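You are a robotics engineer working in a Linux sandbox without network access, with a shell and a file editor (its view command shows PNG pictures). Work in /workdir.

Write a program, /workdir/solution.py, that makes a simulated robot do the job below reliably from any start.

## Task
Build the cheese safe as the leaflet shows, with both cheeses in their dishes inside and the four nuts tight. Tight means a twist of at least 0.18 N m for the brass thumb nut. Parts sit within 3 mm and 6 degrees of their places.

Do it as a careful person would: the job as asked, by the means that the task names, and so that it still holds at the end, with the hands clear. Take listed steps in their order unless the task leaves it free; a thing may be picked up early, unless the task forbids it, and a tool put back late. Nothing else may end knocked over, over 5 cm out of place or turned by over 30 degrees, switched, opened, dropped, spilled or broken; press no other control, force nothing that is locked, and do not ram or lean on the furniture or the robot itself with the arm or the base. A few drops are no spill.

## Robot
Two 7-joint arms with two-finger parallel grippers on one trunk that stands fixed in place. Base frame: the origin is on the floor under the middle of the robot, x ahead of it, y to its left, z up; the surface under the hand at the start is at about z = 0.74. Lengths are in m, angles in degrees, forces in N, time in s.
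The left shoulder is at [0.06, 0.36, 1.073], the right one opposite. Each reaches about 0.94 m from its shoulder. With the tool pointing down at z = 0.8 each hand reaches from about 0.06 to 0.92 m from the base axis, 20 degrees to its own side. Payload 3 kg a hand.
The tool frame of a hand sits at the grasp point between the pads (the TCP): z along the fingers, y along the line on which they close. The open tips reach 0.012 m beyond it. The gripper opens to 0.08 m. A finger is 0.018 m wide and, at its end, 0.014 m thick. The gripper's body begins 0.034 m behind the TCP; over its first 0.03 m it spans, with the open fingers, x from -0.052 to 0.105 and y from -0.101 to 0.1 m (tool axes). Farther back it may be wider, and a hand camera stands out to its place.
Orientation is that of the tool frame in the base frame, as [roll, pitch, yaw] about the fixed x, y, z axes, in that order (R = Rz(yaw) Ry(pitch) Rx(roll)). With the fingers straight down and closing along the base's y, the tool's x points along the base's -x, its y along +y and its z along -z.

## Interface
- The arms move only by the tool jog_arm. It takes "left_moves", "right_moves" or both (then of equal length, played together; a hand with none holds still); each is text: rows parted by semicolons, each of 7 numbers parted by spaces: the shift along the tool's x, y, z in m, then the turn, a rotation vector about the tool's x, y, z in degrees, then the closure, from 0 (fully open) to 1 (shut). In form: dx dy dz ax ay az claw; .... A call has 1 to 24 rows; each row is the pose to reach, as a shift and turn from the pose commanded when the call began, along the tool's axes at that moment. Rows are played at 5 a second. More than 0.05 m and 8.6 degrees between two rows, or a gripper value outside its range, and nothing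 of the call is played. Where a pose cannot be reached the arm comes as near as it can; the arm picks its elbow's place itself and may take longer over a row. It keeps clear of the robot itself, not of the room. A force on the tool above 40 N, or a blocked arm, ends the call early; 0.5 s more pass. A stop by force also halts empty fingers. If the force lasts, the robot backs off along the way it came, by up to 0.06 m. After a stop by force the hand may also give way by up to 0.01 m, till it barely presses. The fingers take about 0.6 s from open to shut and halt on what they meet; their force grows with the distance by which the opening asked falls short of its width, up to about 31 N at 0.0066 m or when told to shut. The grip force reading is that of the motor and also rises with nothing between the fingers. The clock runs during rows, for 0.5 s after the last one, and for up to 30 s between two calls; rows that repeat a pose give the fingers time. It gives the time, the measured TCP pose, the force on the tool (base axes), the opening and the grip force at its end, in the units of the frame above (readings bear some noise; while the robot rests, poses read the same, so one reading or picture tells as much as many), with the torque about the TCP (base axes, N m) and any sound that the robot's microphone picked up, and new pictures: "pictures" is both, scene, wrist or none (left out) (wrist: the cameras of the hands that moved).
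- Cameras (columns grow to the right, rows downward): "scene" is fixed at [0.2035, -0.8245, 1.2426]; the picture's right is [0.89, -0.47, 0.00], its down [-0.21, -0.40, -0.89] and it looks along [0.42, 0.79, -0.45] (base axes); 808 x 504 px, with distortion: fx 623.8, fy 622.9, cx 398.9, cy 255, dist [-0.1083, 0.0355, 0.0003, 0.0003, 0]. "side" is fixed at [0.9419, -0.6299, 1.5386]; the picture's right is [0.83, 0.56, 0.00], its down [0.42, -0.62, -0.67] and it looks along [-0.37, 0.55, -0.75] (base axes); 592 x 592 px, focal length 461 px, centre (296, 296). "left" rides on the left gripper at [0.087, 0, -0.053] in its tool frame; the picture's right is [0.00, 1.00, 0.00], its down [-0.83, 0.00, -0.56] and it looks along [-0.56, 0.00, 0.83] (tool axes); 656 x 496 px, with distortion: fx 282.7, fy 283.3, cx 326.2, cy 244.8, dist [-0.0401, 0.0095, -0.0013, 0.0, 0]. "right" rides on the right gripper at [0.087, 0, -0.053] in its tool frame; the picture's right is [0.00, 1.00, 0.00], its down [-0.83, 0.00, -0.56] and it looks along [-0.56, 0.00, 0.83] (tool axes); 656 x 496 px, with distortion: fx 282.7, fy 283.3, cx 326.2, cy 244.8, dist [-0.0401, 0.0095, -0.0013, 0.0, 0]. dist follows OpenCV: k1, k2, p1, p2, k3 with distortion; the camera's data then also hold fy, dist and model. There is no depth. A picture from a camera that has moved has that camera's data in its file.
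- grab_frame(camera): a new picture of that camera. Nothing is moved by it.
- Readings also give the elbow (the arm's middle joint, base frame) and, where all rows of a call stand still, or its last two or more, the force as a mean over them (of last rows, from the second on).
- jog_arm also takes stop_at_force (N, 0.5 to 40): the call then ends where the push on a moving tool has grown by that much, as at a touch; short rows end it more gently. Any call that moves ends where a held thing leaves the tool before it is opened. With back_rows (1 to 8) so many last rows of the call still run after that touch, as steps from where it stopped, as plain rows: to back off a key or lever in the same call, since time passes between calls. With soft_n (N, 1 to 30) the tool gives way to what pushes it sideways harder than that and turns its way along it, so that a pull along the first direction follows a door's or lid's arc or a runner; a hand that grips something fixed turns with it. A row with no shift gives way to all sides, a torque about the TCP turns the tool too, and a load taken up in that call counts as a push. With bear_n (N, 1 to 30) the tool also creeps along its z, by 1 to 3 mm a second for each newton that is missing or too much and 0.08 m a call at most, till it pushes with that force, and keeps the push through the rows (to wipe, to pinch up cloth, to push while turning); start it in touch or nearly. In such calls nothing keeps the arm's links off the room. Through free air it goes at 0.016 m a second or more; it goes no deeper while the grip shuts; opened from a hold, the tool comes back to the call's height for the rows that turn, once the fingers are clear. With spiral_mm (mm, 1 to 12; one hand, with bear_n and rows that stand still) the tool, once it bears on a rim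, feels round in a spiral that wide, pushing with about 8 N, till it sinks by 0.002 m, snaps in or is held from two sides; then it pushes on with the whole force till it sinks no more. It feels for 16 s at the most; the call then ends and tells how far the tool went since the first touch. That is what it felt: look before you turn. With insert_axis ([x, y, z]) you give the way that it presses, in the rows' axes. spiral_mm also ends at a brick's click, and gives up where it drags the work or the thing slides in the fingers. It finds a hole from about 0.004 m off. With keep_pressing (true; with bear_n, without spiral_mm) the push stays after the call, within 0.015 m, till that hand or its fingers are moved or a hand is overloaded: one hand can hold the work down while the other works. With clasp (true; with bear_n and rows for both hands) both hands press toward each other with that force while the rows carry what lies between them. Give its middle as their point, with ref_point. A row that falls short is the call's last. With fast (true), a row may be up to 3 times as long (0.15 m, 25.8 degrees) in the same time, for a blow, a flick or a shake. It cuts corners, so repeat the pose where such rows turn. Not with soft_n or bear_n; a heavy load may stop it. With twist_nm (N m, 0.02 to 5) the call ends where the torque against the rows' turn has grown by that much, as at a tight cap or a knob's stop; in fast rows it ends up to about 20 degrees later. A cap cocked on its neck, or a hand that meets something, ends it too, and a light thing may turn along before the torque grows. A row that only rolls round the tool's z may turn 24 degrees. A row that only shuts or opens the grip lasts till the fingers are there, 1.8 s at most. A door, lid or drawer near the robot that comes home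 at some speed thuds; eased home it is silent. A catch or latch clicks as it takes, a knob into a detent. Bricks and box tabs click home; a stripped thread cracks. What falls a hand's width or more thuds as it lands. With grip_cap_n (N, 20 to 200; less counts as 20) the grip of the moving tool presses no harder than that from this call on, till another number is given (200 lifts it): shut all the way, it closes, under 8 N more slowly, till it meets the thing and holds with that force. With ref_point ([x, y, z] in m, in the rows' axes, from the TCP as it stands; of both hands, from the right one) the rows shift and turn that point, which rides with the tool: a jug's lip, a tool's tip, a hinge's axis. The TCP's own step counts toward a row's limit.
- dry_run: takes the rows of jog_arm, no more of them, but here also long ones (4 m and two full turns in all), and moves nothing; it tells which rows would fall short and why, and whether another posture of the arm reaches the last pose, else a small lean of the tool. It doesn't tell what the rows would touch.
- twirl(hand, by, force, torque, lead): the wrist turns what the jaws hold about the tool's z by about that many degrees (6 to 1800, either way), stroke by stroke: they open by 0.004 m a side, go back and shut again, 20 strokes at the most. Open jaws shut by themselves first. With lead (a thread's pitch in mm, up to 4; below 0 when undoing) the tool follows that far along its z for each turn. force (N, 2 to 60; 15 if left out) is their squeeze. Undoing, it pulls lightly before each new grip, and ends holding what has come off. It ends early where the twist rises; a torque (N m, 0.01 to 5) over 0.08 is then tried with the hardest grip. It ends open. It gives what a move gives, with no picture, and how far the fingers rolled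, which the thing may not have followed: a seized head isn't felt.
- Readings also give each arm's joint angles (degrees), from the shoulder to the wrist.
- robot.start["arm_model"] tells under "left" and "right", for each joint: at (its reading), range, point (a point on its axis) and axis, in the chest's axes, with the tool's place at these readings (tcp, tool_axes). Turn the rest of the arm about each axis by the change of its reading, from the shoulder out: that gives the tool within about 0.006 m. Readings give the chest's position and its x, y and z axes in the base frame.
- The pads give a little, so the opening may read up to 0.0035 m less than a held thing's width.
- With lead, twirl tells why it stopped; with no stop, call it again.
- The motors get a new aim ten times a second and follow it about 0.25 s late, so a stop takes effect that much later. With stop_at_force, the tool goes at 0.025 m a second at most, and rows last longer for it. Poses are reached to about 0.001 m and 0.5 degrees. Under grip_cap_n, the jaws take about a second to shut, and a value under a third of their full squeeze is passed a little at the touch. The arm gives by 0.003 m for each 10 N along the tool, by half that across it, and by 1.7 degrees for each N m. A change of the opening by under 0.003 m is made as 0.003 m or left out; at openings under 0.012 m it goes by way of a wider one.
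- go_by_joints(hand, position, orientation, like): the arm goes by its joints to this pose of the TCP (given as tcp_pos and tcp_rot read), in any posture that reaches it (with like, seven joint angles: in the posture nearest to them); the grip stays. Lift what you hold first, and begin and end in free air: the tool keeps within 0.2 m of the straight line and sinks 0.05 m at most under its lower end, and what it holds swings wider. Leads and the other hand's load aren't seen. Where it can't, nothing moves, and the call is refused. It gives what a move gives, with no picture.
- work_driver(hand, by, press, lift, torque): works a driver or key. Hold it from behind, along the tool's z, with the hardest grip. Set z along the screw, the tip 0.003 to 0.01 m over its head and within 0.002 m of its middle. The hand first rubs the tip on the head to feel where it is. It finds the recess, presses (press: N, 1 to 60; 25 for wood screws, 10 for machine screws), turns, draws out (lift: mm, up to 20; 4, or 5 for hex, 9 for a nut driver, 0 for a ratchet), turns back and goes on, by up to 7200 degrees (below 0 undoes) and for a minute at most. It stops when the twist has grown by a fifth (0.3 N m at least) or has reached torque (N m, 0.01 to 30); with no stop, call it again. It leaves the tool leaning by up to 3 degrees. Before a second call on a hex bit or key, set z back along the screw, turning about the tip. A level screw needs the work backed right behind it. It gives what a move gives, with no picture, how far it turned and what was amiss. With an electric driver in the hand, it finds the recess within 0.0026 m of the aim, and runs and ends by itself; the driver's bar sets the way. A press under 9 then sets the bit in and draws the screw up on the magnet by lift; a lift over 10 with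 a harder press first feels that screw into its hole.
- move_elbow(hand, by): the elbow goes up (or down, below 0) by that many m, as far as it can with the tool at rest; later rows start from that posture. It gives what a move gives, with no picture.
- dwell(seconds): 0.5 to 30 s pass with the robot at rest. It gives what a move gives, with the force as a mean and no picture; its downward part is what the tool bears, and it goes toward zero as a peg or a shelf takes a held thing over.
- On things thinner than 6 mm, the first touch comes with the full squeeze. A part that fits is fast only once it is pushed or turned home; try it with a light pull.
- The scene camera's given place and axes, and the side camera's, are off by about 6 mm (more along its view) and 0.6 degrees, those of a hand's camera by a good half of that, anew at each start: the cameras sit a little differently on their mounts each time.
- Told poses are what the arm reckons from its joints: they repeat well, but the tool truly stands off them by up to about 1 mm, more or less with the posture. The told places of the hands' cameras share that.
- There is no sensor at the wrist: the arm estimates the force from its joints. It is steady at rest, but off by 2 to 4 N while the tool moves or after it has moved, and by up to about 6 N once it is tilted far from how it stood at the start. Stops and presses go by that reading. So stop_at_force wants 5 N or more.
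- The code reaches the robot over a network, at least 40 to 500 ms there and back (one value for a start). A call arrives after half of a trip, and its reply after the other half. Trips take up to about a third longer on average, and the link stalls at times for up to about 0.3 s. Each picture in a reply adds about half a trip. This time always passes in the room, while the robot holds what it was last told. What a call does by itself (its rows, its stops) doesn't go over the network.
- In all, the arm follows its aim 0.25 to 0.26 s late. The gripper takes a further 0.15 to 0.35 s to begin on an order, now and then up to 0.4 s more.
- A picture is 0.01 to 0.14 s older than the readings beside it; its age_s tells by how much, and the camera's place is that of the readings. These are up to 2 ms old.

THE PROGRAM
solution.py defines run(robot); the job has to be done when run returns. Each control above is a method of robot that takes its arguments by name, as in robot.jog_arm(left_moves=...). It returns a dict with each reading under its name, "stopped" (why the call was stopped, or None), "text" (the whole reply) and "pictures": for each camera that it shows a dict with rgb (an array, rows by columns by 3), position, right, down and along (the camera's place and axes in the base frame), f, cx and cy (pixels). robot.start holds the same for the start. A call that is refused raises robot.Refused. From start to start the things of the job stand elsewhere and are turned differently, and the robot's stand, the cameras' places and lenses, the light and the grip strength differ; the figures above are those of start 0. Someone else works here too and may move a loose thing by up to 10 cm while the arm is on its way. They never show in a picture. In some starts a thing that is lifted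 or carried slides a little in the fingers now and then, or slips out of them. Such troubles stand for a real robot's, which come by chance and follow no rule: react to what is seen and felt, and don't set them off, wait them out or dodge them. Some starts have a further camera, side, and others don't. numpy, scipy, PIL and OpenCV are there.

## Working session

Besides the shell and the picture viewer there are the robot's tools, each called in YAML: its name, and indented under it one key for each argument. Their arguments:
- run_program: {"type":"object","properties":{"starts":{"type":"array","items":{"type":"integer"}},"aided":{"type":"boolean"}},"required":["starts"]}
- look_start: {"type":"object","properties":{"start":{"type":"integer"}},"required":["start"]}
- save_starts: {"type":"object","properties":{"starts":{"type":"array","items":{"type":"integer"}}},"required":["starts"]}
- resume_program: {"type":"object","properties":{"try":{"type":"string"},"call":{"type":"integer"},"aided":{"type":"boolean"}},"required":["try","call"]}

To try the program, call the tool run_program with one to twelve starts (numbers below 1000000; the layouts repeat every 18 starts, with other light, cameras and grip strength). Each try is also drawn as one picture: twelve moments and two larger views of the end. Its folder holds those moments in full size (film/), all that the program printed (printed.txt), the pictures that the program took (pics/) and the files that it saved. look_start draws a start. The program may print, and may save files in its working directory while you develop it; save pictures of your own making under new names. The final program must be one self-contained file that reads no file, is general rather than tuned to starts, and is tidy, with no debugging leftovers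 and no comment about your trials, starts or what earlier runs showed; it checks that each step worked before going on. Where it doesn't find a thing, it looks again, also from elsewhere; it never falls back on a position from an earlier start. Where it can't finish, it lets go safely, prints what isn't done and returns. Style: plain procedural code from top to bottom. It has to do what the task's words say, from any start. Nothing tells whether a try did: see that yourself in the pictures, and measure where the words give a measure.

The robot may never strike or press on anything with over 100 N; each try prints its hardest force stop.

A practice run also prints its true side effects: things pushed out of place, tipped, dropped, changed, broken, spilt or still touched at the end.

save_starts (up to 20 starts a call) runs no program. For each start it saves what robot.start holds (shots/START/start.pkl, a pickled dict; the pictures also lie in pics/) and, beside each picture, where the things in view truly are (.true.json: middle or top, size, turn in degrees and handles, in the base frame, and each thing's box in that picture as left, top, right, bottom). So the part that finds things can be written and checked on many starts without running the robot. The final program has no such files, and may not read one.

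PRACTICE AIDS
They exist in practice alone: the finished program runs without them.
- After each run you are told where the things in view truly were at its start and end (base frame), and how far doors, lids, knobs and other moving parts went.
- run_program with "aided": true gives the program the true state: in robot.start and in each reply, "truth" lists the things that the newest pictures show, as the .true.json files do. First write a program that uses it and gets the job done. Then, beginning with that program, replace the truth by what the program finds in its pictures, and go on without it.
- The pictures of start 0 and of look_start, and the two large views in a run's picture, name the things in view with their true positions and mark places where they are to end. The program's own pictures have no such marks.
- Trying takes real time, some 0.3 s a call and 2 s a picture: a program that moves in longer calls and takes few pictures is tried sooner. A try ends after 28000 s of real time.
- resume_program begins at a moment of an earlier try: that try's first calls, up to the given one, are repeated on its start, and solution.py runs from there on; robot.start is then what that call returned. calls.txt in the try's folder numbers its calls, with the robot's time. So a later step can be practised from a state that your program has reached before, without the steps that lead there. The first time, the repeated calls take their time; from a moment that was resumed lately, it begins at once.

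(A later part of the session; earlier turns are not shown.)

```bash
cd /workdir; cat src/i_lost.py; cat dev/tail.py
```

```text
# ---------------------------------------------------------------- finding a part that lies anyhow

def wire(kind, count=6):
    """Points on a part's edges, from its middle: place, direction, and the normals of the two faces that meet there."""
    (x, y), half, edges = HALVES[kind], HEIGHTS[kind] / 2 * UP, []
    if kind in ROUND:
        corners, spacing = ring(np.zeros(3), x, ANY, 12)[:, :3], 0.7 * x
    else:
        corners, spacing = np.array([(x, y, 0), (-x, y, 0), (-x, -y, 0), (x, -y, 0)]), max(2 * x, HEIGHTS[kind]) / count
    outs = np.cross(unit(np.roll(corners, -1, 0) - corners), UP)
    for start, end, out, before in zip(corners, np.roll(corners, -1, 0), outs, np.roll(outs, 1, 0)):
        edges += [(start + half, end + half, out, UP), (start - half, end - half, out, -UP),
                  (start - half, start + half, out, before)]
    return np.vstack([edge(*line, round(np.linalg.norm(line[1] - line[0]) / spacing)) for line in edges])


def kinship(kind, colours):
    """1 where the colour may be that of the part."""
    if kind in ("post", "panel", "roof"):
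        return greenness(colours)
    blue = colours[..., 2] / (colours[..., 1] + 1)
    glint = (kind == "nut") & (colours[..., 1] > 235)
    return np.maximum(glint, np.clip(({"nut": 0.58, "cheese": 0.65, "board": 0.74}[kind] - blue) / 0.08, 0, 1))


def clues(view, kind, solids, blur):
    """Maps of the view: its edges, by their direction, the part's colour and the depth of what is known to be there."""
    eye, (rows, columns) = eye_of(view), view["rgb"].shape[:2]
    lens = np.vstack([np.c_[np.diag(view["focal"]), view["centre"]], UP])
    pixels = np.mgrid[0.5:columns:2, 0.5:rows:2].T
    rays = cv2.undistortPoints(pixels.reshape(-1, 1, 2), lens, np.array(view["dist"])).reshape(pixels.shape)
    depth = first_hit(eye[:3, 3], apply(eye, np.dstack([rays, np.ones(rays.shape[:2])])), view["solids"] + solids, 0.002)
    colour = kinship(kind, view["rgb"])
    cosine, sine, power = edge_directions(view["rgb"])
    weight = ndimage.maximum_filter(colour, 5) * (power / ndimage.maximum_filter(power, 3)) ** 3
    maps = [ndimage.gaussian_filter(weight * values, blur) * 2 * blur for values in (cosine, sine)]
    maps += [ndimage.gaussian_filter(colour, blur / 2), depth.repeat(2, 0).repeat(2, 1)]
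    return dict(view, rgb=np.dstack(maps).astype(np.float32))


def relief(solids):
    """The heights of the boxes over the workspace."""
    grid = grid_over(WORKSPACE)
    return TABLE + 100 * np.maximum(0, 1 - first_hit(np.array([0.6, 0, TABLE + 100]), grid, solids, -0.002))


def heights_over(ground, kind, poses):
    """How high the points of the part's wire are over the ground, with its middle at each of the poses."""
    points = apply_each(poses, wire(kind)[:, :3])
    return points[..., 2] - look_up(ground, points)


def evidence(maps, ground, kind, poses):
    """How well the part, with its middle at each of the poses, agrees with the maps and rests on the ground."""
    rim, heights = wire(kind).astype(np.float32), heights_over(ground, kind, poses)
    inner = rim[::3, :3] * (0.9 if kind == "panel" else 0.7)
    total = -0.5 * np.clip(-heights / 0.02, 0, 1).mean(1) - np.clip(heights.min(1) - 0.01, 0, 0.05)
    for view in maps:
        local = (inverse(eye_of(view)) @ poses).astype(np.float32)
        turn = local[:, :3, :3].transpose(0, 2, 1)
        places = np.vstack([rim[:, :3], inner]) @ turn + local[:, None, :3, 3]
        pixels, inside = project(view, np.eye(4), places)
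        cosine, sine, colour, depth = sample(view, pixels).transpose(2, 0, 1)
        shown = inside & (places[..., 2] < depth)
        total += 0.15 * ((colour - 1) * shown)[:, len(rim):].mean(1)
        places, cosine, sine, shown = (values[:, :len(rim)] for values in (places, cosine, sine, shown))
        along, one, other = (rim[:, at:at + 3] @ turn for at in (3, 6, 9))
        u, v = (along[..., :2] * places[..., 2:] - places[..., :2] * along[..., 2:]).transpose(2, 0, 1)
        agreement = np.tanh(np.maximum(0, cosine * (u * u - v * v) - sine * 2 * u * v) / (u * u + v * v + 1e-9))
        contour = (one * places).sum(-1) * (other * places).sum(-1) < 0
        total += ((agreement - 0.3) * (contour & shown)).mean(1)
    return total


def guesses(kind, last, ground, count, dice):
    """Poses in which a part may have come to rest: as it was or on any face, level or leaning, on whatever is there."""
    faces = Rotation.create_group("O").as_matrix()[dice.integers(24, size=count)]
    as_it_was = dice.random(count) < 0.4
    faces[as_it_was] = last[:3, :3]
    yaws = dice.normal(size=count) * np.where(as_it_was, 0.3, 9)
    leans = dice.normal(size=(count, 3)) * dice.choice([0, 0, 0.1, 0.4], (count, 1))
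    poses = np.tile(np.eye(4), (count, 1, 1))
    poses[:, :3, :3] = (Rotation.from_rotvec(leans) * Rotation.from_euler("z", yaws)).as_matrix() @ faces
    poses[:, :2, 3] = last[:2, 3] + dice.normal(size=(count, 2)) * dice.choice([0.012, 0.05, 0.1, 0.18], (count, 1))
    rests = np.quantile(heights_over(ground, kind, poses), [0, 0.1], axis=1)[dice.integers(2, size=count), range(count)]
    poses[:, 2, 3] = dice.normal(size=count) * dice.choice([0, 0.015], count) - rests
    return poses


def best_distinct(poses, scores, count):
    """The best poses, no two of them at about the same place."""
    order = np.argsort(-scores)
    first = np.unique(np.round(poses[order, :3, 3] / 0.008), axis=0, return_index=True)[1]
    return poses[order[np.sort(first)[:count]]]


def hunt(kind, views, last, solids):
    """Likely poses of a part that was lost near its last pose: many guesses, of which the best are bettered by trial."""
    dice, size, ground = np.random.default_rng(0), size_of(kind), relief(solids)
    batches = [guesses(kind, last @ middle_of(kind), ground, 5000, dice) for _ in range(40)]
    for blur, count in ((4, 2000), (2.2, 300), (1.2, 40)):
        maps = [clues(view, kind, solids, blur) for view in views]
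        poses = best_distinct(np.vstack(batches), np.hstack([evidence(maps, ground, kind, b) for b in batches]), count)
        scores = evidence(maps, ground, kind, poses)
        for _ in range(80):
            steps = dice.normal(size=(len(poses), 6)) * (dice.random((len(poses), 6)) < 0.4) * 0.0012 * blur
            trials = poses.copy()
            trials[:, :3, :3] = poses[:, :3, :3] @ Rotation.from_rotvec(1.5 * steps[:, 3:] / size).as_matrix()
            trials[:, :3, 3] += (poses[:, :3, :3] @ steps[:, :3, None])[..., 0]
            tried = evidence(maps, ground, kind, trials)
            poses[tried > scores], scores = trials[tried > scores], np.maximum(tried, scores)
        batches = [poses]
    return best_distinct(poses, scores, 12) @ inverse(middle_of(kind))


def top_up(kind, pose, last):
    """Of a part's two ends, takes for the top the one that lies higher, or further from where it fell."""
    return max((pose, pose @ flip_of(kind)), key=lambda end: end[2, 3] + 0.5 * gap(end, last))


def levelled(kind, pose):
    """A round part at the same place, standing and on its side; a nut also the other way round."""
    middle = pose_of((pose @ middle_of(kind))[:3, 3], np.degrees(np.arctan2(pose[1, 2], pose[0, 2])))
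    return [middle @ turned(y=slant) @ inverse(middle_of(kind)) for slant in range(0, 360 if kind == "nut" else 180, 90)]


def best_fit(kind, views, poses, solids):
    """The best of the free fits that start from these poses, and its merit. What hardly shows counts for less."""
    shape, best = OUTLINES[kind], (None, 0.0)
    if kind in ROUND:
        poses = poses + [level for pose in poses for level in levelled(kind, pose)]
    for pose in poses:
        pose = handle_along_x(views, pose) if kind == "roof" else pose
        pose, share = fit(views, shape, pose, (0.004, 0.004, 0.004, 6, 6, 6 * (kind not in ROUND)), (6, 3, 2, 1.5), solids)
        shown = sum(len(seen_outline(view, eye_of(view), shape, pose, solids)[0]) for view in views)
        merit = share * min(1.0, shown / (1.3 * len(shape(np.ones(3)))))
        best = (pose, merit) if merit > best[1] else best
    return best


def empty_homes(part):
    """Where parts of its shape stood at the start, and no other one stands now."""
    alike = [other for other in parts() if HALVES[other["kind"]] == HALVES[part["kind"]]]
    return [other["home"] for other in alike
            if all(gap(other["home"], third["pose"]) > 0.02 for third in alike if third is not part)]


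def locate(part, views):
    """Where the views show a lost part, or None. It may well have fallen into a seat, or back to where it was."""
    kind, last, solids = part["kind"], part["pose"], obstacles(part)
    places = [standing(kind, views, pose, solids, 0.012)[0] for pose in [last] + empty_homes(part) + free_seats(kind)
              if gap(pose, last) < 0.15]
    places += search(kind, views, 3, solids=solids) if kind in TOPS else []
    fits = [best_fit(kind, views, places, solids)]
    if fits[0][1] < 0.75:
        fits.append(best_fit(kind, views, [top_up(kind, pose, last) for pose in hunt(kind, views, last, solids)], solids))
    pose, merit = max(fits, key=lambda result: result[1])
    return pose if merit > 0.55 else None


def look_over(hand, centre):
    """Three views of a place, from all around it."""
    views, now["opening"][hand] = [], OPEN
    for turn in (0, 115, -115):
        pose = tool_pose((*centre[:2], TRAVEL_HEIGHT), bearing(hand, centre) + (turn - 45) * SIDE[hand])
        travel(hand, within_reach(hand, off_the_walls(pose @ pose_of((0.03, 0, 0))), 0.02))
        views.append(look(hand))
    return views


def find_again(part):
    """Looks for a lost part from around its last place, then from the lookouts, and at last from around where it is."""
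    lookouts = [(0, 1), (2, 3, 4)]
    for _ in range(3):
        centre = part["pose"] @ middle_of(part["kind"])
        views = look_over(nearest_hand(centre), centre[:3, 3])
        if gap(centre, now["base"]) < 0.15:
            find_safe(views[-1])
        pose = locate(part, views)
        while pose is None and lookouts:
            views += [view for index in lookouts.pop(0) for view in look_around(index)]
            pose = locate(part, views)
        if pose is None:
            return False
        part["pose"], part["lost"] = pose, False
        if gap(pose, centre) < 0.13:
            break
    return True




# ===== dev tail =====
import pickle, copy, sys, time as _time
np.set_printoptions(precision=1, suppress=True, linewidth=200)
DEV = {'n': 0, 'views': 0, 'grasp': (0, None)}
def say(*a): print('[%d]' % DEV['n'], *a, file=DEV.setdefault('log', None) or DEV.__setitem__('log', open('log.txt', 'w', buffering=1)) or DEV['log'])
def event(*a): say('EVENT', *a); DEV.setdefault('events', []).append('[%d] ' % DEV['n'] + ' '.join(map(str, a)))
class Spy:
    def __init__(s, r): s._r = r; s.start = r.start; s.Refused = r.Refused
    def __getattr__(s, name):
        f = getattr(s._r, name)
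        def g(**k):
            DEV['n'] += 1
            r = f(**k)
            if r.get('truth'): DEV['truth'] = r['truth']
            if 'grip_cap_n' in k: DEV['grasp'] = (r['time'], DEV.get('kind'))
            st = r.get('stopped')
            if st:
                if 'left the tool' in st or 'left the' in st: event('SLIP', DEV['grasp'][1], '%.1fs' % (r['time'] - DEV['grasp'][0]), [np.array(r[h + '_tcp_pos']) * 1e3 for h in HANDS if h + '_moves' in k]); say(st)
                elif 'as much as was asked' in st or 'twist' in st: say(name, 'stop:', st[:70], {q: r[q] for q in ('fingers rolled',) if q in r})
                else: event(name, 'STOPPED', st[:150])
            extra = [l for l in r['text'].split('\n') if not l.startswith(('time', 'left_', 'right_', 'chest', 'stops so', 'stopped', 'truth')) and 'joints allow a turn' not in l[:40]]
            if name == 'go_by_joints': say('STRAIGHTEN', k['hand'], np.round(now['reply'][k['hand'] + '_joint angles']), np.round(r[k['hand'] + '_joint angles']))
            if any('leant' in l for l in extra): event(extra)
            for h in HANDS:
                if h + '_moves' in k or k.get('hand') == h:
                    open('track.txt', 'a').write('%d %s %s t=%.1f p %s rot %s w %.1f F %s elbow %s q %s\n' % (DEV['n'], sys._getframe(2).f_code.co_name, h[0], r['time'], np.array(r[h + '_tcp_pos']) * 1e3, np.array(r[h + '_tcp_rot']), r[h + '_gripper_width'] * 1e3, np.array(r[h + '_ft_force']), np.round(np.array(r[h + '_elbow']) * 1e3).astype(int), np.round(r[h + '_joint angles']).astype(int)))
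            if extra and name != 'grab_frame': say(name, extra[:4].__repr__()[:300])
            return r
        return g
def state():
    return copy.deepcopy({k: v for k, v in now.items() if k not in ('robot', 'reply', 'margin')})
_look = look
def look(name):
    v = _look(name); DEV['views'] += 1
    d = dict(v); d['rgb'] = v['rgb'].astype(np.float16); d['now'] = state(); d['call'] = DEV['n']; d['truth'] = DEV.get('truth')
    f = sys._getframe(1)
    if f.f_code.co_name in ('inspect', 'look_over'): f = f.f_back
    d['caller'] = f.f_code.co_name; L = f.f_locals
    d['locals'] = copy.deepcopy({k: L[k] for k in ('kind', 'held', 'seat', 'part', 'plan', 'target') if k in L})
    pickle.dump(d, open('v%03d.pkl' % DEV['n'], 'wb'))
    return v
_fit = fit
def fit(views, shape, pose, doubt, *a, **k):
    p, q = _fit(views, shape, pose, doubt, *a, **k)
    if (len(views) == 1 or k.get('calibrate')) and sys._getframe(1).f_code.co_name != 'best_fit':
        d = inverse(pose) @ p
        say('   fit %s/%s share %.2f d %s rot %s at %s' % (sys._getframe(1).f_code.co_name, getattr(shape, '__name__', ''), q, d[:3, 3] * 1e3, Rotation.from_matrix(d[:3, :3]).as_rotvec(degrees=True), p[:3, 3] * 1e3))
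    return p, q
def checkpoint(label=''):
    d = state(); d['margin'] = now.get('margin'); d['n'] = DEV['n']
    if d['margin'] is not None: d['margin'] = d['margin'].astype(np.float16)
    pickle.dump(d, open('cp%03d.pkl' % DEV['n'], 'wb')); say('CHECKPOINT %s t=%.0f' % (label, now['reply']['time']))
def watch(name, before=None, after=None):
    f = globals().get(name)
    if f is None: return
    def g(*a, **k):
        if before: before(*a, **k)
        r = f(*a, **k)
        if after: after(r, *a, **k)
        return r
    g.__name__ = name; globals()[name] = g
for _n in ('fit_part', 'set_aside', 'tighten'): watch(_n, lambda part, *a, _n=_n, **k: (DEV.update(kind=part['kind'], part=part, stage=_n), checkpoint(_n + ' ' + part['kind'])), lambda r, part, *a, _n=_n, **k: r or (say if _n == 'tighten' else event)(_n, part['kind'], 'FAILED'))
watch('arrange', lambda: checkpoint('arrange'))
watch('slide_base', lambda s: (DEV.update(kind='base'), say('slide', (s - now['base'])[:3, 3] * 1e3)))
watch('take', lambda part, p: say('  plan', part['kind'], p['hand'], p['grip']['yaw'], p['grip']['tilt'], p['grip']['key'], round(p['cost'], 1), 'tool tilt %.0f -> %.0f' % (tilt_of(part['pose'] @ p['pick']), tilt_of(p['target'] @ p['grip']['pose'])), 'target', p['target'][:3, 3] * 1e3, 'lean %.0f' % lean_of(p['target'])))
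watch('plan_to_ease', None, lambda p, part, *a: event('ease', part['kind'], 'lean %.0f' % lean_of(part['pose']), p and '-> %.0f cost %.1f' % (lean_of(p['target']), p['cost'])))
watch('plan_to_drag', None, lambda r, part: event('drag', part['kind'], r and (r[0], 'tilt %.0f' % tilt_of(r[1]), r[2][:2] * 1e3)))
watch('best_fit', None, lambda r, *a: say('  best_fit %.2f' % r[1]))
watch('grasp', None, lambda r, part, plan: r or event('grasp failed', part['kind']))
watch('find_again', lambda part, *a: (event('find_again', part['kind'], part['pose'][:3, 3] * 1e3), checkpoint('find_again')), lambda r, part, *a: event('  ->', r, (part['pose'] @ middle_of(part['kind']))[:3, 3] * 1e3, 'lean %.0f' % lean_of(part['pose']), [(t['centre'], t['tilt']) for t in [true_near(part['kind'], part['pose'][:3, 3])] if t]))
watch('insert', None, lambda r, kind, hand, seat, held, feel: (say if r else event)('  insert', kind, r, (tool(hand) - seat @ inverse(held))[:3, 3] * 1e3, force(hand)))
watch('set_down', lambda part, *a: say('set_down', part['kind']), lambda r, part, plan, t: say('  set_down', r, (tool(plan['hand']) @ plan['held'] - t)[:3, 3] * 1e3))
TRUE = {'cheese': 'cured', 'post': 'post', 'panel': 'gauze', 'board': 'board', 'roof': 'roof', 'nut': 'nut', 'base': 'safe base'}
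def true_near(kind, p):
    ts = [t for t in DEV.get('truth') or [] if TRUE[kind] in t['name']]
    return min(ts, key=lambda t: np.linalg.norm(t['centre'] - p), default=None)
def middle(kind): return np.array([0, 0, 0.008 if kind == 'roof' else -HEIGHTS[kind] / 2])
def after_in_hand(h, view, kind, held):
    c = apply(view['tool'] @ h, middle(kind)); t = true_near(kind, c)
    if t:
        true = apply(inverse(view['tool']), t['centre']); e = (apply(h, middle(kind)) - true) * 1e3; s = (true - apply(held, middle(kind))) * 1e3
        (event if np.linalg.norm(s) > 3 or np.linalg.norm(e) > 2.5 else say)('  in_hand', kind, 'err', e, 'slid', s, 'tilt', t['tilt'], 'fitted %.1f' % lean_of(view['tool'] @ h))
watch('in_hand', None, after_in_hand)
def after_sits(r, part):
    if not r:
        if DEV['n'] > DEV['sits']: event('not sits', part['kind'])
        return
    k = part['kind']; b = true_near('base', now['base'][:3, 3]); t = true_near(k, apply(part['pose'], middle(k)))
    if b and t:
        B = pose_of((*b['centre'][:2], TABLE), yaw_of(now['base'])); e = min([(t['centre'] - apply(B @ s, middle(k))) * 1e3 for s in seats(k) + [pose_of((0, 0, 0), 180) @ q for q in seats(k)]], key=np.linalg.norm)
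        (event if np.linalg.norm(e) > 2.5 else say)('  true seat err', k, e, 'yaw %.0f' % wrap(t['yaw'] - yaw_of(part['pose']), 360 if k == 'post' else 90), 'tilt', t['tilt'], 'base err', (now['base'] - B)[:2, 3] * 1e3)
watch('sits', lambda part: DEV.update(sits=DEV['n']), after_sits)
watch('find_safe', None, lambda r, *a: r or event('safe not found'))
watch('scan_wide', lambda *a: event('scan_wide'))
def restore(robot, d):
    DEV['n'] = d.pop('n'); now.update(d); now['robot'] = robot; now['reply'] = robot.start; now.setdefault('tried', [])
    for p in now['parts']: p.setdefault('lost', False); p.setdefault('home', p['pose'])
def resumed(robot):
    print(build())
    for hand in HANDS: rest(hand)
_run = run
def run(robot):
    robot = Spy(robot); t0 = _time.process_time()
    try:
        if 'RESUME' in globals():
            import base64, zlib
            restore(robot, pickle.loads(zlib.decompress(base64.b64decode(RESUME)))); resumed(robot)
        else:
            _run(robot)
    except Exception:
        import traceback; event('CRASH', traceback.format_exc()[-500:])
    finally:
        open('events.txt', 'w').write('\n'.join(DEV.get('events', [])) + '\n'); print('\n'.join(e[:170] for e in DEV.get('events', [])[:DEV.get('show', 16)]))
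        print('END t=%.0f calls %d views %d cpu %.0f' % (now['reply']['time'], DEV['n'], DEV['views'], _time.process_time() - t0))
```

```bash
cd /workdir; cp -r src src_bak4; cat runs/031_start403/events.txt | cut -c1-200 | head -20; cut -c1-220 runs/031_start403/track.txt | sed -n 1,40p; ls runs/031_start403 runs/031_start403/film
```

```text
[107] find_again post [ 507.4  125.5 1011.3]
[114]   -> True [541.1 158.4 778.3] lean 86 [([0.541, 0.158, 0.779], 86)]
[114] ease post lean 86 None
[114] drag post ('left', 'tilt 0', array([-21.1,  91.6]))
[121] find_again post [564.8 271.4 782. ]
[128]   -> True [526.7 244.3 751. ] lean 90 [([0.527, 0.244, 0.752], 90)]
[128] ease post lean 90 -> 90 cost 8.6
[144] find_again post [348.2 -62.5 751.3]
[151]   -> True [ 360.  -110.8  750.3] lean 90 [([0.36, -0.111, 0.752], 90)]
[151] ease post lean 90 -> 0 cost 9.7
[154] jog_arm STOPPED stopped in row 20 (right hand): the force on the tool passed its limit at 40 N (the readings are from after the stop); the commanded pose is now the m
[154] ease post lean 90 -> 0 cost 9.7
[155] jog_arm STOPPED stopped in row 12 (right hand): the force on the tool passed its limit at 40 N (the readings are from after the stop); the commanded pose is now the m
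[155] ease post lean 90 -> 0 cost 12.7
[156] jog_arm STOPPED stopped in row 12 (right hand): the force on the tool passed its limit at 40 N (the readings are from after the stop); the commanded pose is now the m
[156] ease post lean 90 -> 0 cost 16.7
[157] jog_arm STOPPED stopped in row 12 (right hand): the force on the tool passed its limit at 40 N (the readings are from after the stop); the commanded pose is now the m
[157] ease post lean 90 -> 0 cost 20.7
[158] jog_arm STOPPED stopped in row 12 (right hand): the force on the tool passed its limit at 56 N (the readings are from after the stop); the commanded pose is now the m
[158] ease post lean 90 -> 0 cost 24.7
108 move l t=276.2 p [ 498.7  154.2 1019.3] rot [179.9   0.2 107.2] w 80.0 F [-0.9 -1.3  0.1] elbow [ 107  360 1396] q [ 52  -8 -27 135  -4  52 -44]
110 move l t=281.3 p [ 484.3  104.8 1020.5] rot [ 179.9    0.2 -138. ] w 80.0 F [-1.  -3.3 -1.1] elbow [ 109  339 1395] q [ 45  -6 -14 133  -2  53  74]
112 move l t=286.7 p [ 518.9  116.4 1020. ] rot [179.8   0.2  71.3] w 80.0 F [-0.2 -2.6 -1.9] elbow [ 127  327 1391] q [ 44  -2 -17 128   0  53 -80]
113 move l t=290.0 p [ 537.1  121.9 1019.9] rot [179.8   0.2  -7.3] w 80.0 F [-1.3 -1.6 -0.8] elbow [ 138  320 1388] q [  42    1  -16  125    1   54 -161]
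115 move l t=313.4 p [ 543.8  150.4 1020.3] rot [179.7   0.  141.8] w 0.0 F [-1.  -1.9 -1. ] elbow [ 135  328 1389] q [ 38   0 -14 127   0  53 -14]
116 move l t=315.5 p [544.6 152.  851.7] rot [179.7   0.  149.8] w 0.0 F [ 0.8 -2.5  0.4] elbow [ 209  264 1348] q [ 40  18 -16 132  10  30 -14]
117 lower l t=319.4 p [544.3 152.1 804.2] rot [-179.8    0.1  149.8] w 0.0 F [-0.1 -2.4 -2. ] elbow [ 235  248 1325] q [ 38  25 -13 131  14  25 -17]
118 move l t=320.6 p [544.3 152.  804.2] rot [-179.9    0.2  149.8] w 0.0 F [-0.5 -2.5  0. ] elbow [ 235  248 1325] q [ 38  25 -13 131  14  25 -17]
119 move l t=325.3 p [523.1 243.3 802.7] rot [-179.8    0.2  149.8] w 0.0 F [ 0.7 -3.9 -0.5] elbow [ 229  285 1342] q [ 30  20 -13 141  14  20 -26]
120 set_fingers l t=326.8 p [523.1 243.3 802.6] rot [-179.8    0.2  149.8] w 0.0 F [ 0.8 -3.9 -0.5] elbow [ 229  285 1342] q [ 30  20 -14 141  14  20 -26]
121 move l t=328.1 p [522.6 243.4 832.8] rot [-179.8    0.2  149.7] w 0.0 F [ 0.7 -1.3 -1.3] elbow [ 208  296 1357] q [ 31  15 -16 142  11  24 -24]
122 move l t=331.3 p [ 504.5  274.6 1020.1] rot [179.9  -0.2 121.6] w 79.8 F [ 0.2 -3.6 -0.2] elbow [  78  388 1398] q [ 35 -14 -24 140  -7  52 -42]
124 move l t=336.3 p [ 503.6  224.9 1019.7] rot [-179.9    0.2 -123.4] w 79.8 F [-1.6 -1.8 -1. ] elbow [  83  361 1399] q [ 24 -11  -7 139  -2  52  75]
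126 move l t=341.8 p [ 534.4  243.4 1020.7] rot [-179.7    0.2   85.7] w 79.8 F [-0.6 -2.5 -0.5] elbow [ 108  360 1396] q [ 32  -7 -18 134  -2  53 -79]
127 move l t=345.1 p [ 550.   253.3 1020.3] rot [179.9   0.5   6.4] w 79.8 F [-0.1 -2.6  0.2] elbow [ 120  356 1394] q [  34   -4  -21  131   -2   53 -160]
129 move l t=366.5 p [ 531.2  245.3 1019.9] rot [-179.9  -10.   154.7] w 39.8 F [ 0.9 -3.5 -1.3] elbow [ 130  345 1392] q [ 32  -2 -17 127  -3  65  -9]
130 move l t=369.2 p [528.5 244.1 807.4] rot [-179.7  -11.8  177.9] w 39.8 F [ 1.8 -1.4 -1.6] elbow [ 240  280 1333] q [ 31  23 -16 132  15  39   0]
132 move l t=372.1 p [528.7 244.4 782.7] rot [179.7 -12.1 178. ] w 39.8 F [-0.2 -1.5  0.2] elbow [ 255  272 1320] q [ 30  27 -16 130  16  37   0]
133 lower l t=374.2 p [528.9 243.9 757.4] rot [-179.9  -12.2  177.9] w 39.8 F [ 0.1 -0.5 -2. ] elbow [ 270  267 1305] q [ 29  30 -14 129  18  34  -2]
134 set_fingers l t=376.5 p [528.8 243.8 757.5] rot [-179.9  -12.2  177.9] w 23.7 F [ 0.3 -0.6 -2. ] elbow [ 270  267 1305] q [ 29  30 -14 129  18  34  -2]
135 move l t=378.0 p [527.6 243.7 786.5] rot [-179.8  -12.1  177.9] w 23.7 F [ 0.5 -1.5 -2.2] elbow [ 253  275 1323] q [ 30  26 -15 131  16  37   0]
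136 move l t=379.4 p [528.5 244.5 888. ] rot [-179.8  -11.8  177.9] w 23.7 F [ 0.1 -1.7  0.5] elbow [ 194  308 1366] q [ 32  12 -18 132   8  48   5]
137 move l t=383.7 p [ 359.4 -111.7  887. ] rot [-180.   -12.   104.3] w 23.7 F [ 1.3 -0.6 -0.8] elbow [ 165  196 1335] q [ 57  22   2 116  -5  54 -14]
139 move l t=385.5 p [ 361.  -111.1  868.5] rot [179.8 -12.5 104.4] w 23.7 F [ 0.6 -0.6 -1.1] elbow [ 170  188 1328] q [ 57  24   2 116  -6  52 -13]
140 still_holding l t=387.0 p [ 361.  -111.1  868.5] rot [179.8 -12.5 104.4] w 23.5 F [ 0.6 -0.6 -1.1] elbow [ 170  188 1328] q [ 57  24   2 116  -6  52 -13]
141 lower l t=391.9 p [ 360.4 -111.8  780.2] rot [-180.   -12.1  103.8] w 23.5 F [-1.9 -2.1 -1.2] elbow [ 194  153 1287] q [ 56  34   2 115  -7  43 -12]
142 lower l t=394.5 p [ 360.6 -112.7  757.4] rot [-180.   -12.2  103.8] w 23.5 F [-0.3 -1.1  1.1] elbow [ 200  144 1274] q [ 56  37   2 114  -8  41 -12]
143 set_fingers l t=396.5 p [ 360.4 -112.7  756.5] rot [-180.   -12.1  103.8] w 39.5 F [-0.4 -1.8  0. ] elbow [ 201  144 1273] q [ 56  38   2 114  -8  41 -12]
144 move l t=397.9 p [ 361.5 -114.7  786.5] rot [-180.   -12.1  103.8] w 39.5 F [-0.2 -1.2  0.4] elbow [ 194  155 1289] q [ 56  34   2 114  -7  44 -12]
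145 move l t=401.2 p [ 366.6  -82.1 1020.6] rot [179.8   0.1  77.7] w 79.5 F [-0.2 -0.8 -0.7] elbow [ 112  286 1387] q [ 50   2   6 125   0  54 -47]
147 move l t=406.3 p [ 330.6 -118.  1019.6] rot [ 179.7    0.  -167.8] w 79.5 F [-0.4 -2.1 -1.1] elbow [ 112  273 1383] q [ 53   4   8 122  -1  55  73]
149 move l t=411.8 p [ 365.4 -125.1 1020. ] rot [180.    0.3  41.8] w 79.5 F [ 0.3 -1.7 -2.4] elbow [ 129  259 1376] q [ 51   7   7 117  -1  56 -80]
150 move l t=415.0 p [ 384.8 -129.1 1020.1] rot [179.6   0.2 -37.2] w 79.5 F [ 0.6 -0.6 -2.3] elbow [ 143  254 1371] q [  44   10   13  114   -2   56 -159]
152 move l t=420.8 p [ 408.3  257.4 1081.7] rot [179.6   0.  110.1] w 79.5 F [ 0.3 -0.9  0. ] elbow [ -45  384 1381] q [ 14 -34   2 150   1  64 -54]
153 move l t=423.9 p [ 419.7  439.7 1110.3] rot [ 179.9    0.4 -180. ] w 79.5 F [-0.7 -2.4 -0.8] elbow [ -47  343 1381] q [-10 -34  -2 146  -1  68 -12]
154 move r t=430.3 p [348.7 -68.9 819.9] rot [179.8 -35.4 -75.9] w 39.7 F [-2.1  0.8  1.5] elbow [ 175 -226 1347] q [ 45  18   9 137 -36  56 -22]
155 move r t=433.7 p [350.8 -68.6 820.5] rot [179.6 -36.  -76.6] w 39.7 F [-3.2 -0.9  2.2] elbow [ 180 -226 1346] q [ 43  19  11 136 -36  58 -21]
156 move r t=437.0 p [349.3 -68.5 819.8] rot [179.6 -35.2 -76. ] w 39.7 F [-2.7 -0.2  1.9] elbow [ 181 -229 1347] q [ 41  19  12 136 -36  57 -21]
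157 move r t=440.4 p [349.6 -70.1 819.5] rot [178.7 -36.  -76.2] w 39.7 F [-2.2  0.1  2.4] elbow [ 185 -230 1345] q [ 40  19  14 136 -36  58 -21]
158 move r t=443.7 p [350.4 -69.5 818.8] rot [179.9 -35.7 -76.2] w 39.7 F [-1.1  0.2  2.2] elbow [ 187 -232 1345] q [ 38  19  16 136 -38  58 -20]
runs/031_start403:
calls.txt
cp107.pkl
cp121.pkl
cp144.pkl
events.txt
film
film.png
log.txt
pics
printed.txt
solution.py
track.txt
v109.pkl
v111.pkl
v114.pkl
v123.pkl
v125.pkl
v128.pkl
v131.pkl
v138.pkl
v146.pkl
v148.pkl
v151.pkl

runs/031_start403/film:
00_0s.png
01_22s.png
02_40s.png
03_96s.png
04_117s.png
05_138s.png
06_165s.png
07_194s.png
08_255s.png
09_331s.png
10_412s.png
11_461s.png
```

```bash
cd /workdir; cat src/f_survey.py
```

```text
# ---------------------------------------------------------------- the first look around

# Places from which both hands look at the table: x, y on their own side, height over the table, yaw, tilt.
LOOKOUTS = ((0.74, 0.3, 0.38, 0, -15), (0.42, 0.36, 0.41, 0, -20), (0.6, 0.22, 0.36, -50, -10),
            (0.72, 0.36, 0.33, -110, -10), (0.45, 0.3, 0.34, 40, -10))


def new_part(kind, pose):
    return {"kind": kind, "pose": pose, "home": pose, "done": False, "lost": False}


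def parts(kind=None, done=None):
    return [part for part in now["parts"] if kind in (None, part["kind"]) and done in (None, part["done"])]


def bodies(group):
    return [solid for part in group for solid in body(part["kind"], part["pose"])]


def obstacles(but=None):
    """The boxes of everything on the table but the part given."""
    return now["fixtures"] + body("base", now["base"]) + bodies(part for part in parts() if part is not but)


def look_around(index):
    x, y, height, yaw, tilt = LOOKOUTS[index]
    for hand in HANDS:
        if tool(hand)[1, 3] * SIDE[hand] < 0.1:
            rest(hand)
    goals = {hand: tool_pose((x, y * SIDE[hand], TABLE + height), yaw * SIDE[hand], tilt) for hand in HANDS}
    move_both({hand: within_reach(hand, off_the_walls(goal)) for hand, goal in goals.items()}, settle=1)
    return [look(hand) for hand in HANDS]


def balance_colours(views):
    grid = grid_over(((0.4, -0.45), (0.85, 0.45)))[::4, ::4]
    for hand in HANDS:
        own = [view for view in views if view["name"] == hand]
        colours = np.vstack([colours[weight > 0] for colours, weight in (plan_view(view, grid, 0.0) for view in own)])
        now["balance"][hand] = (WOOD / np.median((colours + 1) / (colours[:, :1] + 1), 0)).astype(np.float32)
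        for view in own:
            view["rgb"] *= now["balance"][hand]


def find_base(views):
    fits = [standing("base", views, pose, span=0.01) for pose in search("base", views, 3)]
    return max(fits, key=lambda result: result[1])[0] if fits else None


def look_at_base(hand):
    """Views of the base with the hand turned and shifted in several ways."""
    views, centre = [], now["base"][:3, 3]
    rest(OTHER[hand])
    for turn, aside, height in ((40, 0, 0.215), (-40, 0.08, 0.27), (-40, -0.08, 0.3), (-120, 0, 0.215)):
        goal = tool_pose(centre + height * UP, bearing(hand, centre) + turn * SIDE[hand]) @ pose_of((0, aside, 0))
        goal, level = within_reach(hand, goal, 0.03), 0 if views else TRAVEL_HEIGHT
        move(hand, raised(tool(hand), level), raised(goal, level), goal, settle=1)
        views.append(look(hand))
    return views


def calibrate(hand, views):
    """Finds from these views of the base where the hand's camera really sits. Returns whether that worked."""
    mount = now["mount"][hand]
    pose, share = fit(views, base_outline, now["base"], (0.01, 0.01, 0, 0, 0, 3), (12, 8, 5, 4, 3, 2, 1.5), calibrate=True)
    if share > 0.72:
        now["base"] = pose
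    else:
        now["mount"][hand] = mount
    return share > 0.72


def find_parts(views):
    """Lists the kit's parts and what else stands in the way. Returns whether all of the kit was found."""
    now["parts"], now["fixtures"] = [], []
    beside = now["base"][1, 3]
    for leaflet in search("leaflet", views, 1, ((0.2, beside - 0.45), (1.15, beside + 0.45)), obstacles()):
        now["fixtures"] += body("leaflet", leaflet)
    for thing, count in (("roof", 1), ("stand", 1), ("rack", 1), ("cheese", 2), ("nut", 4)):
        solids = obstacles()
        poses = search(thing, views, count, solids=solids)
        if len(poses) < count:
            print("Not found yet:", thing)
            return False
        kind = {"stand": "post", "rack": "panel"}.get(thing, thing)
        if thing == "stand":
            now["fixtures"] += body("stand", poses[0])
            poses = [poses[0] @ pose_of((step * POST_PITCH, 0, 0)) for step in (-1.5, -0.5, 0.5, 1.5)]
        if thing == "rack":
            poses = [poses[0] @ pose_of((0, step * PANEL_PITCH, 0)) for step in (-1, 0, 1)]
        poses = [standing(kind, views, pose, solids)[0] for pose in poses]
        if thing == "roof":
            poses = [handle_along_x(views, poses[0])]
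        now["parts"] += [new_part(kind, pose) for pose in poses]
        if thing == "rack":
            board = board_beside(views, poses)
            now["parts"].append(new_part("board", board))
            now["fixtures"] += body("rack", shifted(poses[1], (board - poses[1])[:3, 3] / 4))
    find_table(views, obstacles())
    for hand, end in now["ends"].items():
        now["fixtures"].append((pose_of((0.6, (end + 0.22) * SIDE[hand], TABLE)), np.array([0.8, 0.2, 1.0])))
    return True


def survey(start):
    """Finds the base, calibrates both hand cameras on it and finds the parts. Looks from more places if need be."""
    views = [view_of(hand, start["pictures"][hand]) for hand in HANDS]
    move_both({hand: within_reach(hand, off_the_walls(raised(tool(hand), TABLE + 0.33))) for hand in HANDS})
    views += look_around(0) + look_around(1)
    balance_colours(views)
    find_table(views)
    now["base"], waiting = find_base(views), list(HANDS)
    for index in range(2, len(LOOKOUTS) + 1):
        while waiting and now["base"] is not None:
            views += look_at_base(waiting[0])
            if not calibrate(waiting[0], views[-4:]):
                break
            waiting.pop(0)
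        if not waiting and find_parts(views):
            return True
        if index < len(LOOKOUTS):
            views += look_around(index)
            now["base"] = find_base(views[-3:]) if waiting else now["base"]
    return False
```

View /workdir/runs/031_start403/film/11_461s.png

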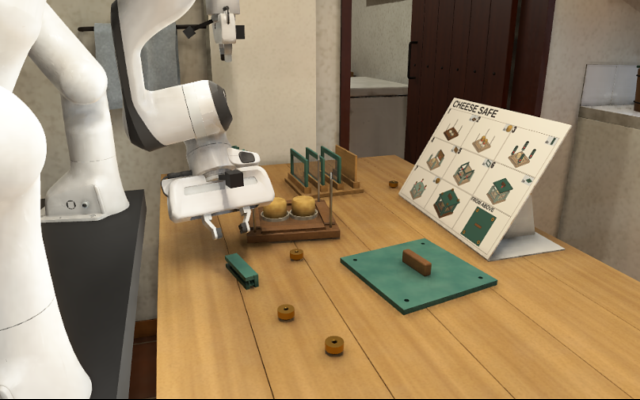

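```bash
cd /workdir; grep -n "\[15[1-5]\]" runs/031_start403/log.txt | cut -c1-260; tail -30 runs/031_start403/printed.txt | cut -c1-300; cat src/d_shapes.py | sed -n 95,133p
```

```text
27:[151]   best_fit 0.93
28:[151] EVENT   -> True [ 360.  -110.8  750.3] lean 90 [([0.36, -0.111, 0.752], 90)]
29:[151] EVENT ease post lean 90 -> 0 cost 9.7
30:[151]   plan post right 180 55 (180, 12) 9.7 tool tilt 35 -> 55 target [300. -70. 840.] lean 0
31:[154] EVENT jog_arm STOPPED stopped in row 20 (right hand): the force on the tool passed its limit at 40 N (the readings are from after the stop); the commanded pose is now the m
32:[154] EVENT ease post lean 90 -> 0 cost 9.7
33:[154]   plan post right 180 55 (180, 12) 9.7 tool tilt 35 -> 55 target [300. -70. 840.] lean 0
34:[155] EVENT jog_arm STOPPED stopped in row 12 (right hand): the force on the tool passed its limit at 40 N (the readings are from after the stop); the commanded pose is now the m
35:[155] EVENT ease post lean 90 -> 0 cost 12.7
36:[155]   plan post right 180 55 (180, 12) 12.7 tool tilt 35 -> 55 target [300. -70. 840.] lean 0
False
[107] find_again post [ 507.4  125.5 1011.3]
[114]   -> True [541.1 158.4 778.3] lean 86 [([0.541, 0.158, 0.779], 86)]
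[114] ease post lean 86 None
[114] drag post ('left', 'tilt 0', array([-21.1,  91.6]))
[121] find_again post [564.8 271.4 782. ]
[128]   -> True [526.7 244.3 751. ] lean 90 [([0.527, 0.244, 0.752], 90)]
[128] ease post lean 90 -> 90 cost 8.6
[144] find_again post [348.2 -62.5 751.3]
[151]   -> True [ 360.  -110.8  750.3] lean 90 [([0.36, -0.111, 0.752], 90)]
[151] ease post lean 90 -> 0 cost 9.7
[154] jog_arm STOPPED stopped in row 20 (right hand): the force on the tool passed its limit at 40 N (the readings are from after the stop); the commanded pose is now the
[154] ease post lean 90 -> 0 cost 9.7
[155] jog_arm STOPPED stopped in row 12 (right hand): the force on the tool passed its limit at 40 N (the readings are from after the stop); the commanded pose is now the
[155] ease post lean 90 -> 0 cost 12.7
[156] jog_arm STOPPED stopped in row 12 (right hand): the force on the tool passed its limit at 40 N (the readings are from after the stop); the commanded pose is now the
[156] ease post lean 90 -> 0 cost 16.7
[157] jog_arm STOPPED stopped in row 12 (right hand): the force on the tool passed its limit at 40 N (the readings are from after the stop); the commanded pose is now the
[157] ease post lean 90 -> 0 cost 20.7
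[158] jog_arm STOPPED stopped in row 12 (right hand): the force on the tool passed its limit at 56 N (the readings are from after the stop); the commanded pose is now the
[158] ease post lean 90 -> 0 cost 24.7
[159] jog_arm STOPPED stopped in row 12 (right hand): the force on the tool passed its limit at 44 N (the readings are from after the stop); the commanded pose is now the
[159] ease post lean 90 -> 0 cost 28.7
[160] jog_arm STOPPED stopped in row 12 (right hand): the force on the tool passed its limit at 40 N (the readings are from after the stop); the commanded pose is now the
[160] ease post lean 90 -> 0 cost 32.7
END t=460 calls 163 views 11 cpu 34

def middle_of(kind):
    return pose_of((0, 0, -HEIGHTS[kind] / 2))


def flip_of(kind):
    """Turns a part end over end about its middle."""
    return pose_of((0, 0, -HEIGHTS[kind])) @ turned(x=180)


def size_of(kind):
    """How far a part reaches from its middle."""
    return np.linalg.norm((*HALVES[kind], HEIGHTS[kind] / 2))


def body(kind, pose):
    """The boxes that a part fills."""
    if kind == "base":
        rods = [box(pose @ pose_of(corner), (-ROD_RADIUS, -ROD_RADIUS, 0), (ROD_RADIUS, ROD_RADIUS, ROD_TOP))
                for corner in CORNERS]
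        return [box(pose, (-PLATE_HALF, -PLATE_HALF, 0), (PLATE_HALF, PLATE_HALF, PLATE_TOP))] + rods
    if kind == "safe":
        return [box(pose, (-ROOF_HALF, -ROOF_HALF, 0), (ROOF_HALF, ROOF_HALF, ROD_TOP + 0.004))]
    if kind == "leaflet":
        sheet = pose @ turned(x=-LEAFLET_LEAN)
        return [box(sheet, (-LEAFLET_HALF, 0, 0), (LEAFLET_HALF, 0.02, LEAFLET_HEIGHT)),
                box(pose, (-LEAFLET_HALF, 0, 0), (LEAFLET_HALF, 0.21, 0.005)),
                box(pose, (-LEAFLET_HALF, 0.1, 0), (LEAFLET_HALF, 0.21, 0.15))]
    if kind == "stand":
        return [box(pose, (-0.117, -0.027, -HOLDER_FLOOR - POST_LENGTH), (0.117, 0.027, -POST_LENGTH))]
    if kind == "rack":
        return [box(pose, (-0.092, -0.097, -HOLDER_FLOOR - PANEL_HEIGHT), (0.092, 0.097, 0.018 - PANEL_HEIGHT))]
    x, y = HALVES[kind]
    boxes = [box(pose, (-x, -y, -HEIGHTS[kind]), (x, y, 0))]
    if kind == "roof":
        boxes.append(box(pose, (-HANDLE_HALF, -HANDLE_THICK / 2, 0), (HANDLE_HALF, HANDLE_THICK / 2, HANDLE_HEIGHT)))
    return boxes
```

```bash
cd /workdir; export OMP_NUM_THREADS=1; tail -14 runs/031_start403/calls.txt | cut -c1-400; cat dev/off.py | head -40; ls runs/031_start403/pics | tail
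```

```text
150 415.0 s jog_arm
151 415.4 s grab_frame
152 420.8 s jog_arm
153 423.9 s jog_arm
154 430.3 s jog_arm
155 433.7 s jog_arm
156 437.0 s jog_arm
157 440.4 s jog_arm
158 443.7 s jog_arm
159 447.1 s jog_arm
160 450.4 s jog_arm
161 453.8 s jog_arm
162 457.1 s jog_arm
163 460.4 s jog_arm
import sys,glob,pickle,numpy as np,cv2,time
np.set_printoptions(precision=4,suppress=True,linewidth=170)
for f in sorted(glob.glob('/workdir/src/*.py')): exec(compile(open(f).read(),f,'exec'),globals())
def load(f):
    d=pickle.load(open(f,'rb'))
    for v in d['views']+d['cal']['left']+d['cal']['right']: v['rgb']=v['rgb'].astype(np.float32)
    now['mount']=dict(d['mount']); now['shoulder']=d['shoulder']; return d
def tr(truth,name): return [t for t in truth if name in t['name']]
def draw(view,shape,pose,solids=(),scale=2,im=None,reach=1.5):
    if im is None: im=cv2.resize((255*(np.clip(view['rgb'][:,:,::-1],0,255)/255.)**0.75).astype(np.uint8),None,fx=scale,fy=scale,interpolation=cv2.INTER_CUBIC)
    eye=eye_of(view); pts,pix,nn,ok=match_edges(view,eye,shape,pose,reach,solids); uv=project(view,eye,apply(pose,pts))[0]
    for a,b,o in zip(uv,pix,ok):
        cv2.circle(im,tuple(np.round((a+.5)*scale-.5).astype(int)),1,(0,255,0) if o and np.linalg.norm(a-b)<.8 else (0,0,255),-1)
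    return im
def calib(d):
    t=tr(d['truth'],'base')[0]; b=pose_of((*t['centre'][:2],TABLE),t['yaw'])
    for h in HANDS:
        m0=now['mount'][h].copy()
        p,q=fit(d['cal'][h],base_outline,b,(.01,.01,0,0,0,3),(12,8,5,3,2,1.5),calibrate=True)
        d['cal_'+h]=(p,q,(now['mount'][h]-m0)[:3,3]*1e3)
    return p
def lv(f):
    """loads a logged view and the state that went with it"""
    v=pickle.load(open(f,'rb')); v['rgb']=v['rgb'].astype(np.float32); now.update(v['now']); L=v['locals']
    if 'part' in L:
        same=[p for p in now['parts'] if np.allclose(p['pose'],L['part']['pose'])]
        if same: L['part']=same[0]
    return v
def sheet(ims,nc,f='/workdir/dev/v.png'):
    H=max(i.shape[0] for i in ims); W=max(i.shape[1] for i in ims)
    ims=[cv2.copyMakeBorder(i,0,H-i.shape[0],0,W-i.shape[1],0) for i in ims]
    while len(ims)%nc: ims.append(np.zeros_like(ims[0]))
    cv2.imwrite(f,np.vstack([np.hstack(ims[i:i+nc]) for i in range(0,len(ims),nc)]))
def crop(im,v,p,r,scale=2):
    c=((project(v,eye_of(v),np.array(p)[None])[0][0]+.5)*scale).astype(int); r=np.broadcast_to(r,2)*scale
    im=cv2.copyMakeBorder(im,r[1],r[1],r[0],r[0],0); c=np.clip(c,0,[im.shape[1]-2*r[0],im.shape[0]-2*r[1]]); return im[c[1]:c[1]+2*r[1],c[0]:c[0]+2*r[0]]
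162_left.json
162_left.png
169_left.json
169_left.png
178_left.json
178_left.png
180_left.json
180_left.png
184_left.json
184_left.png
```

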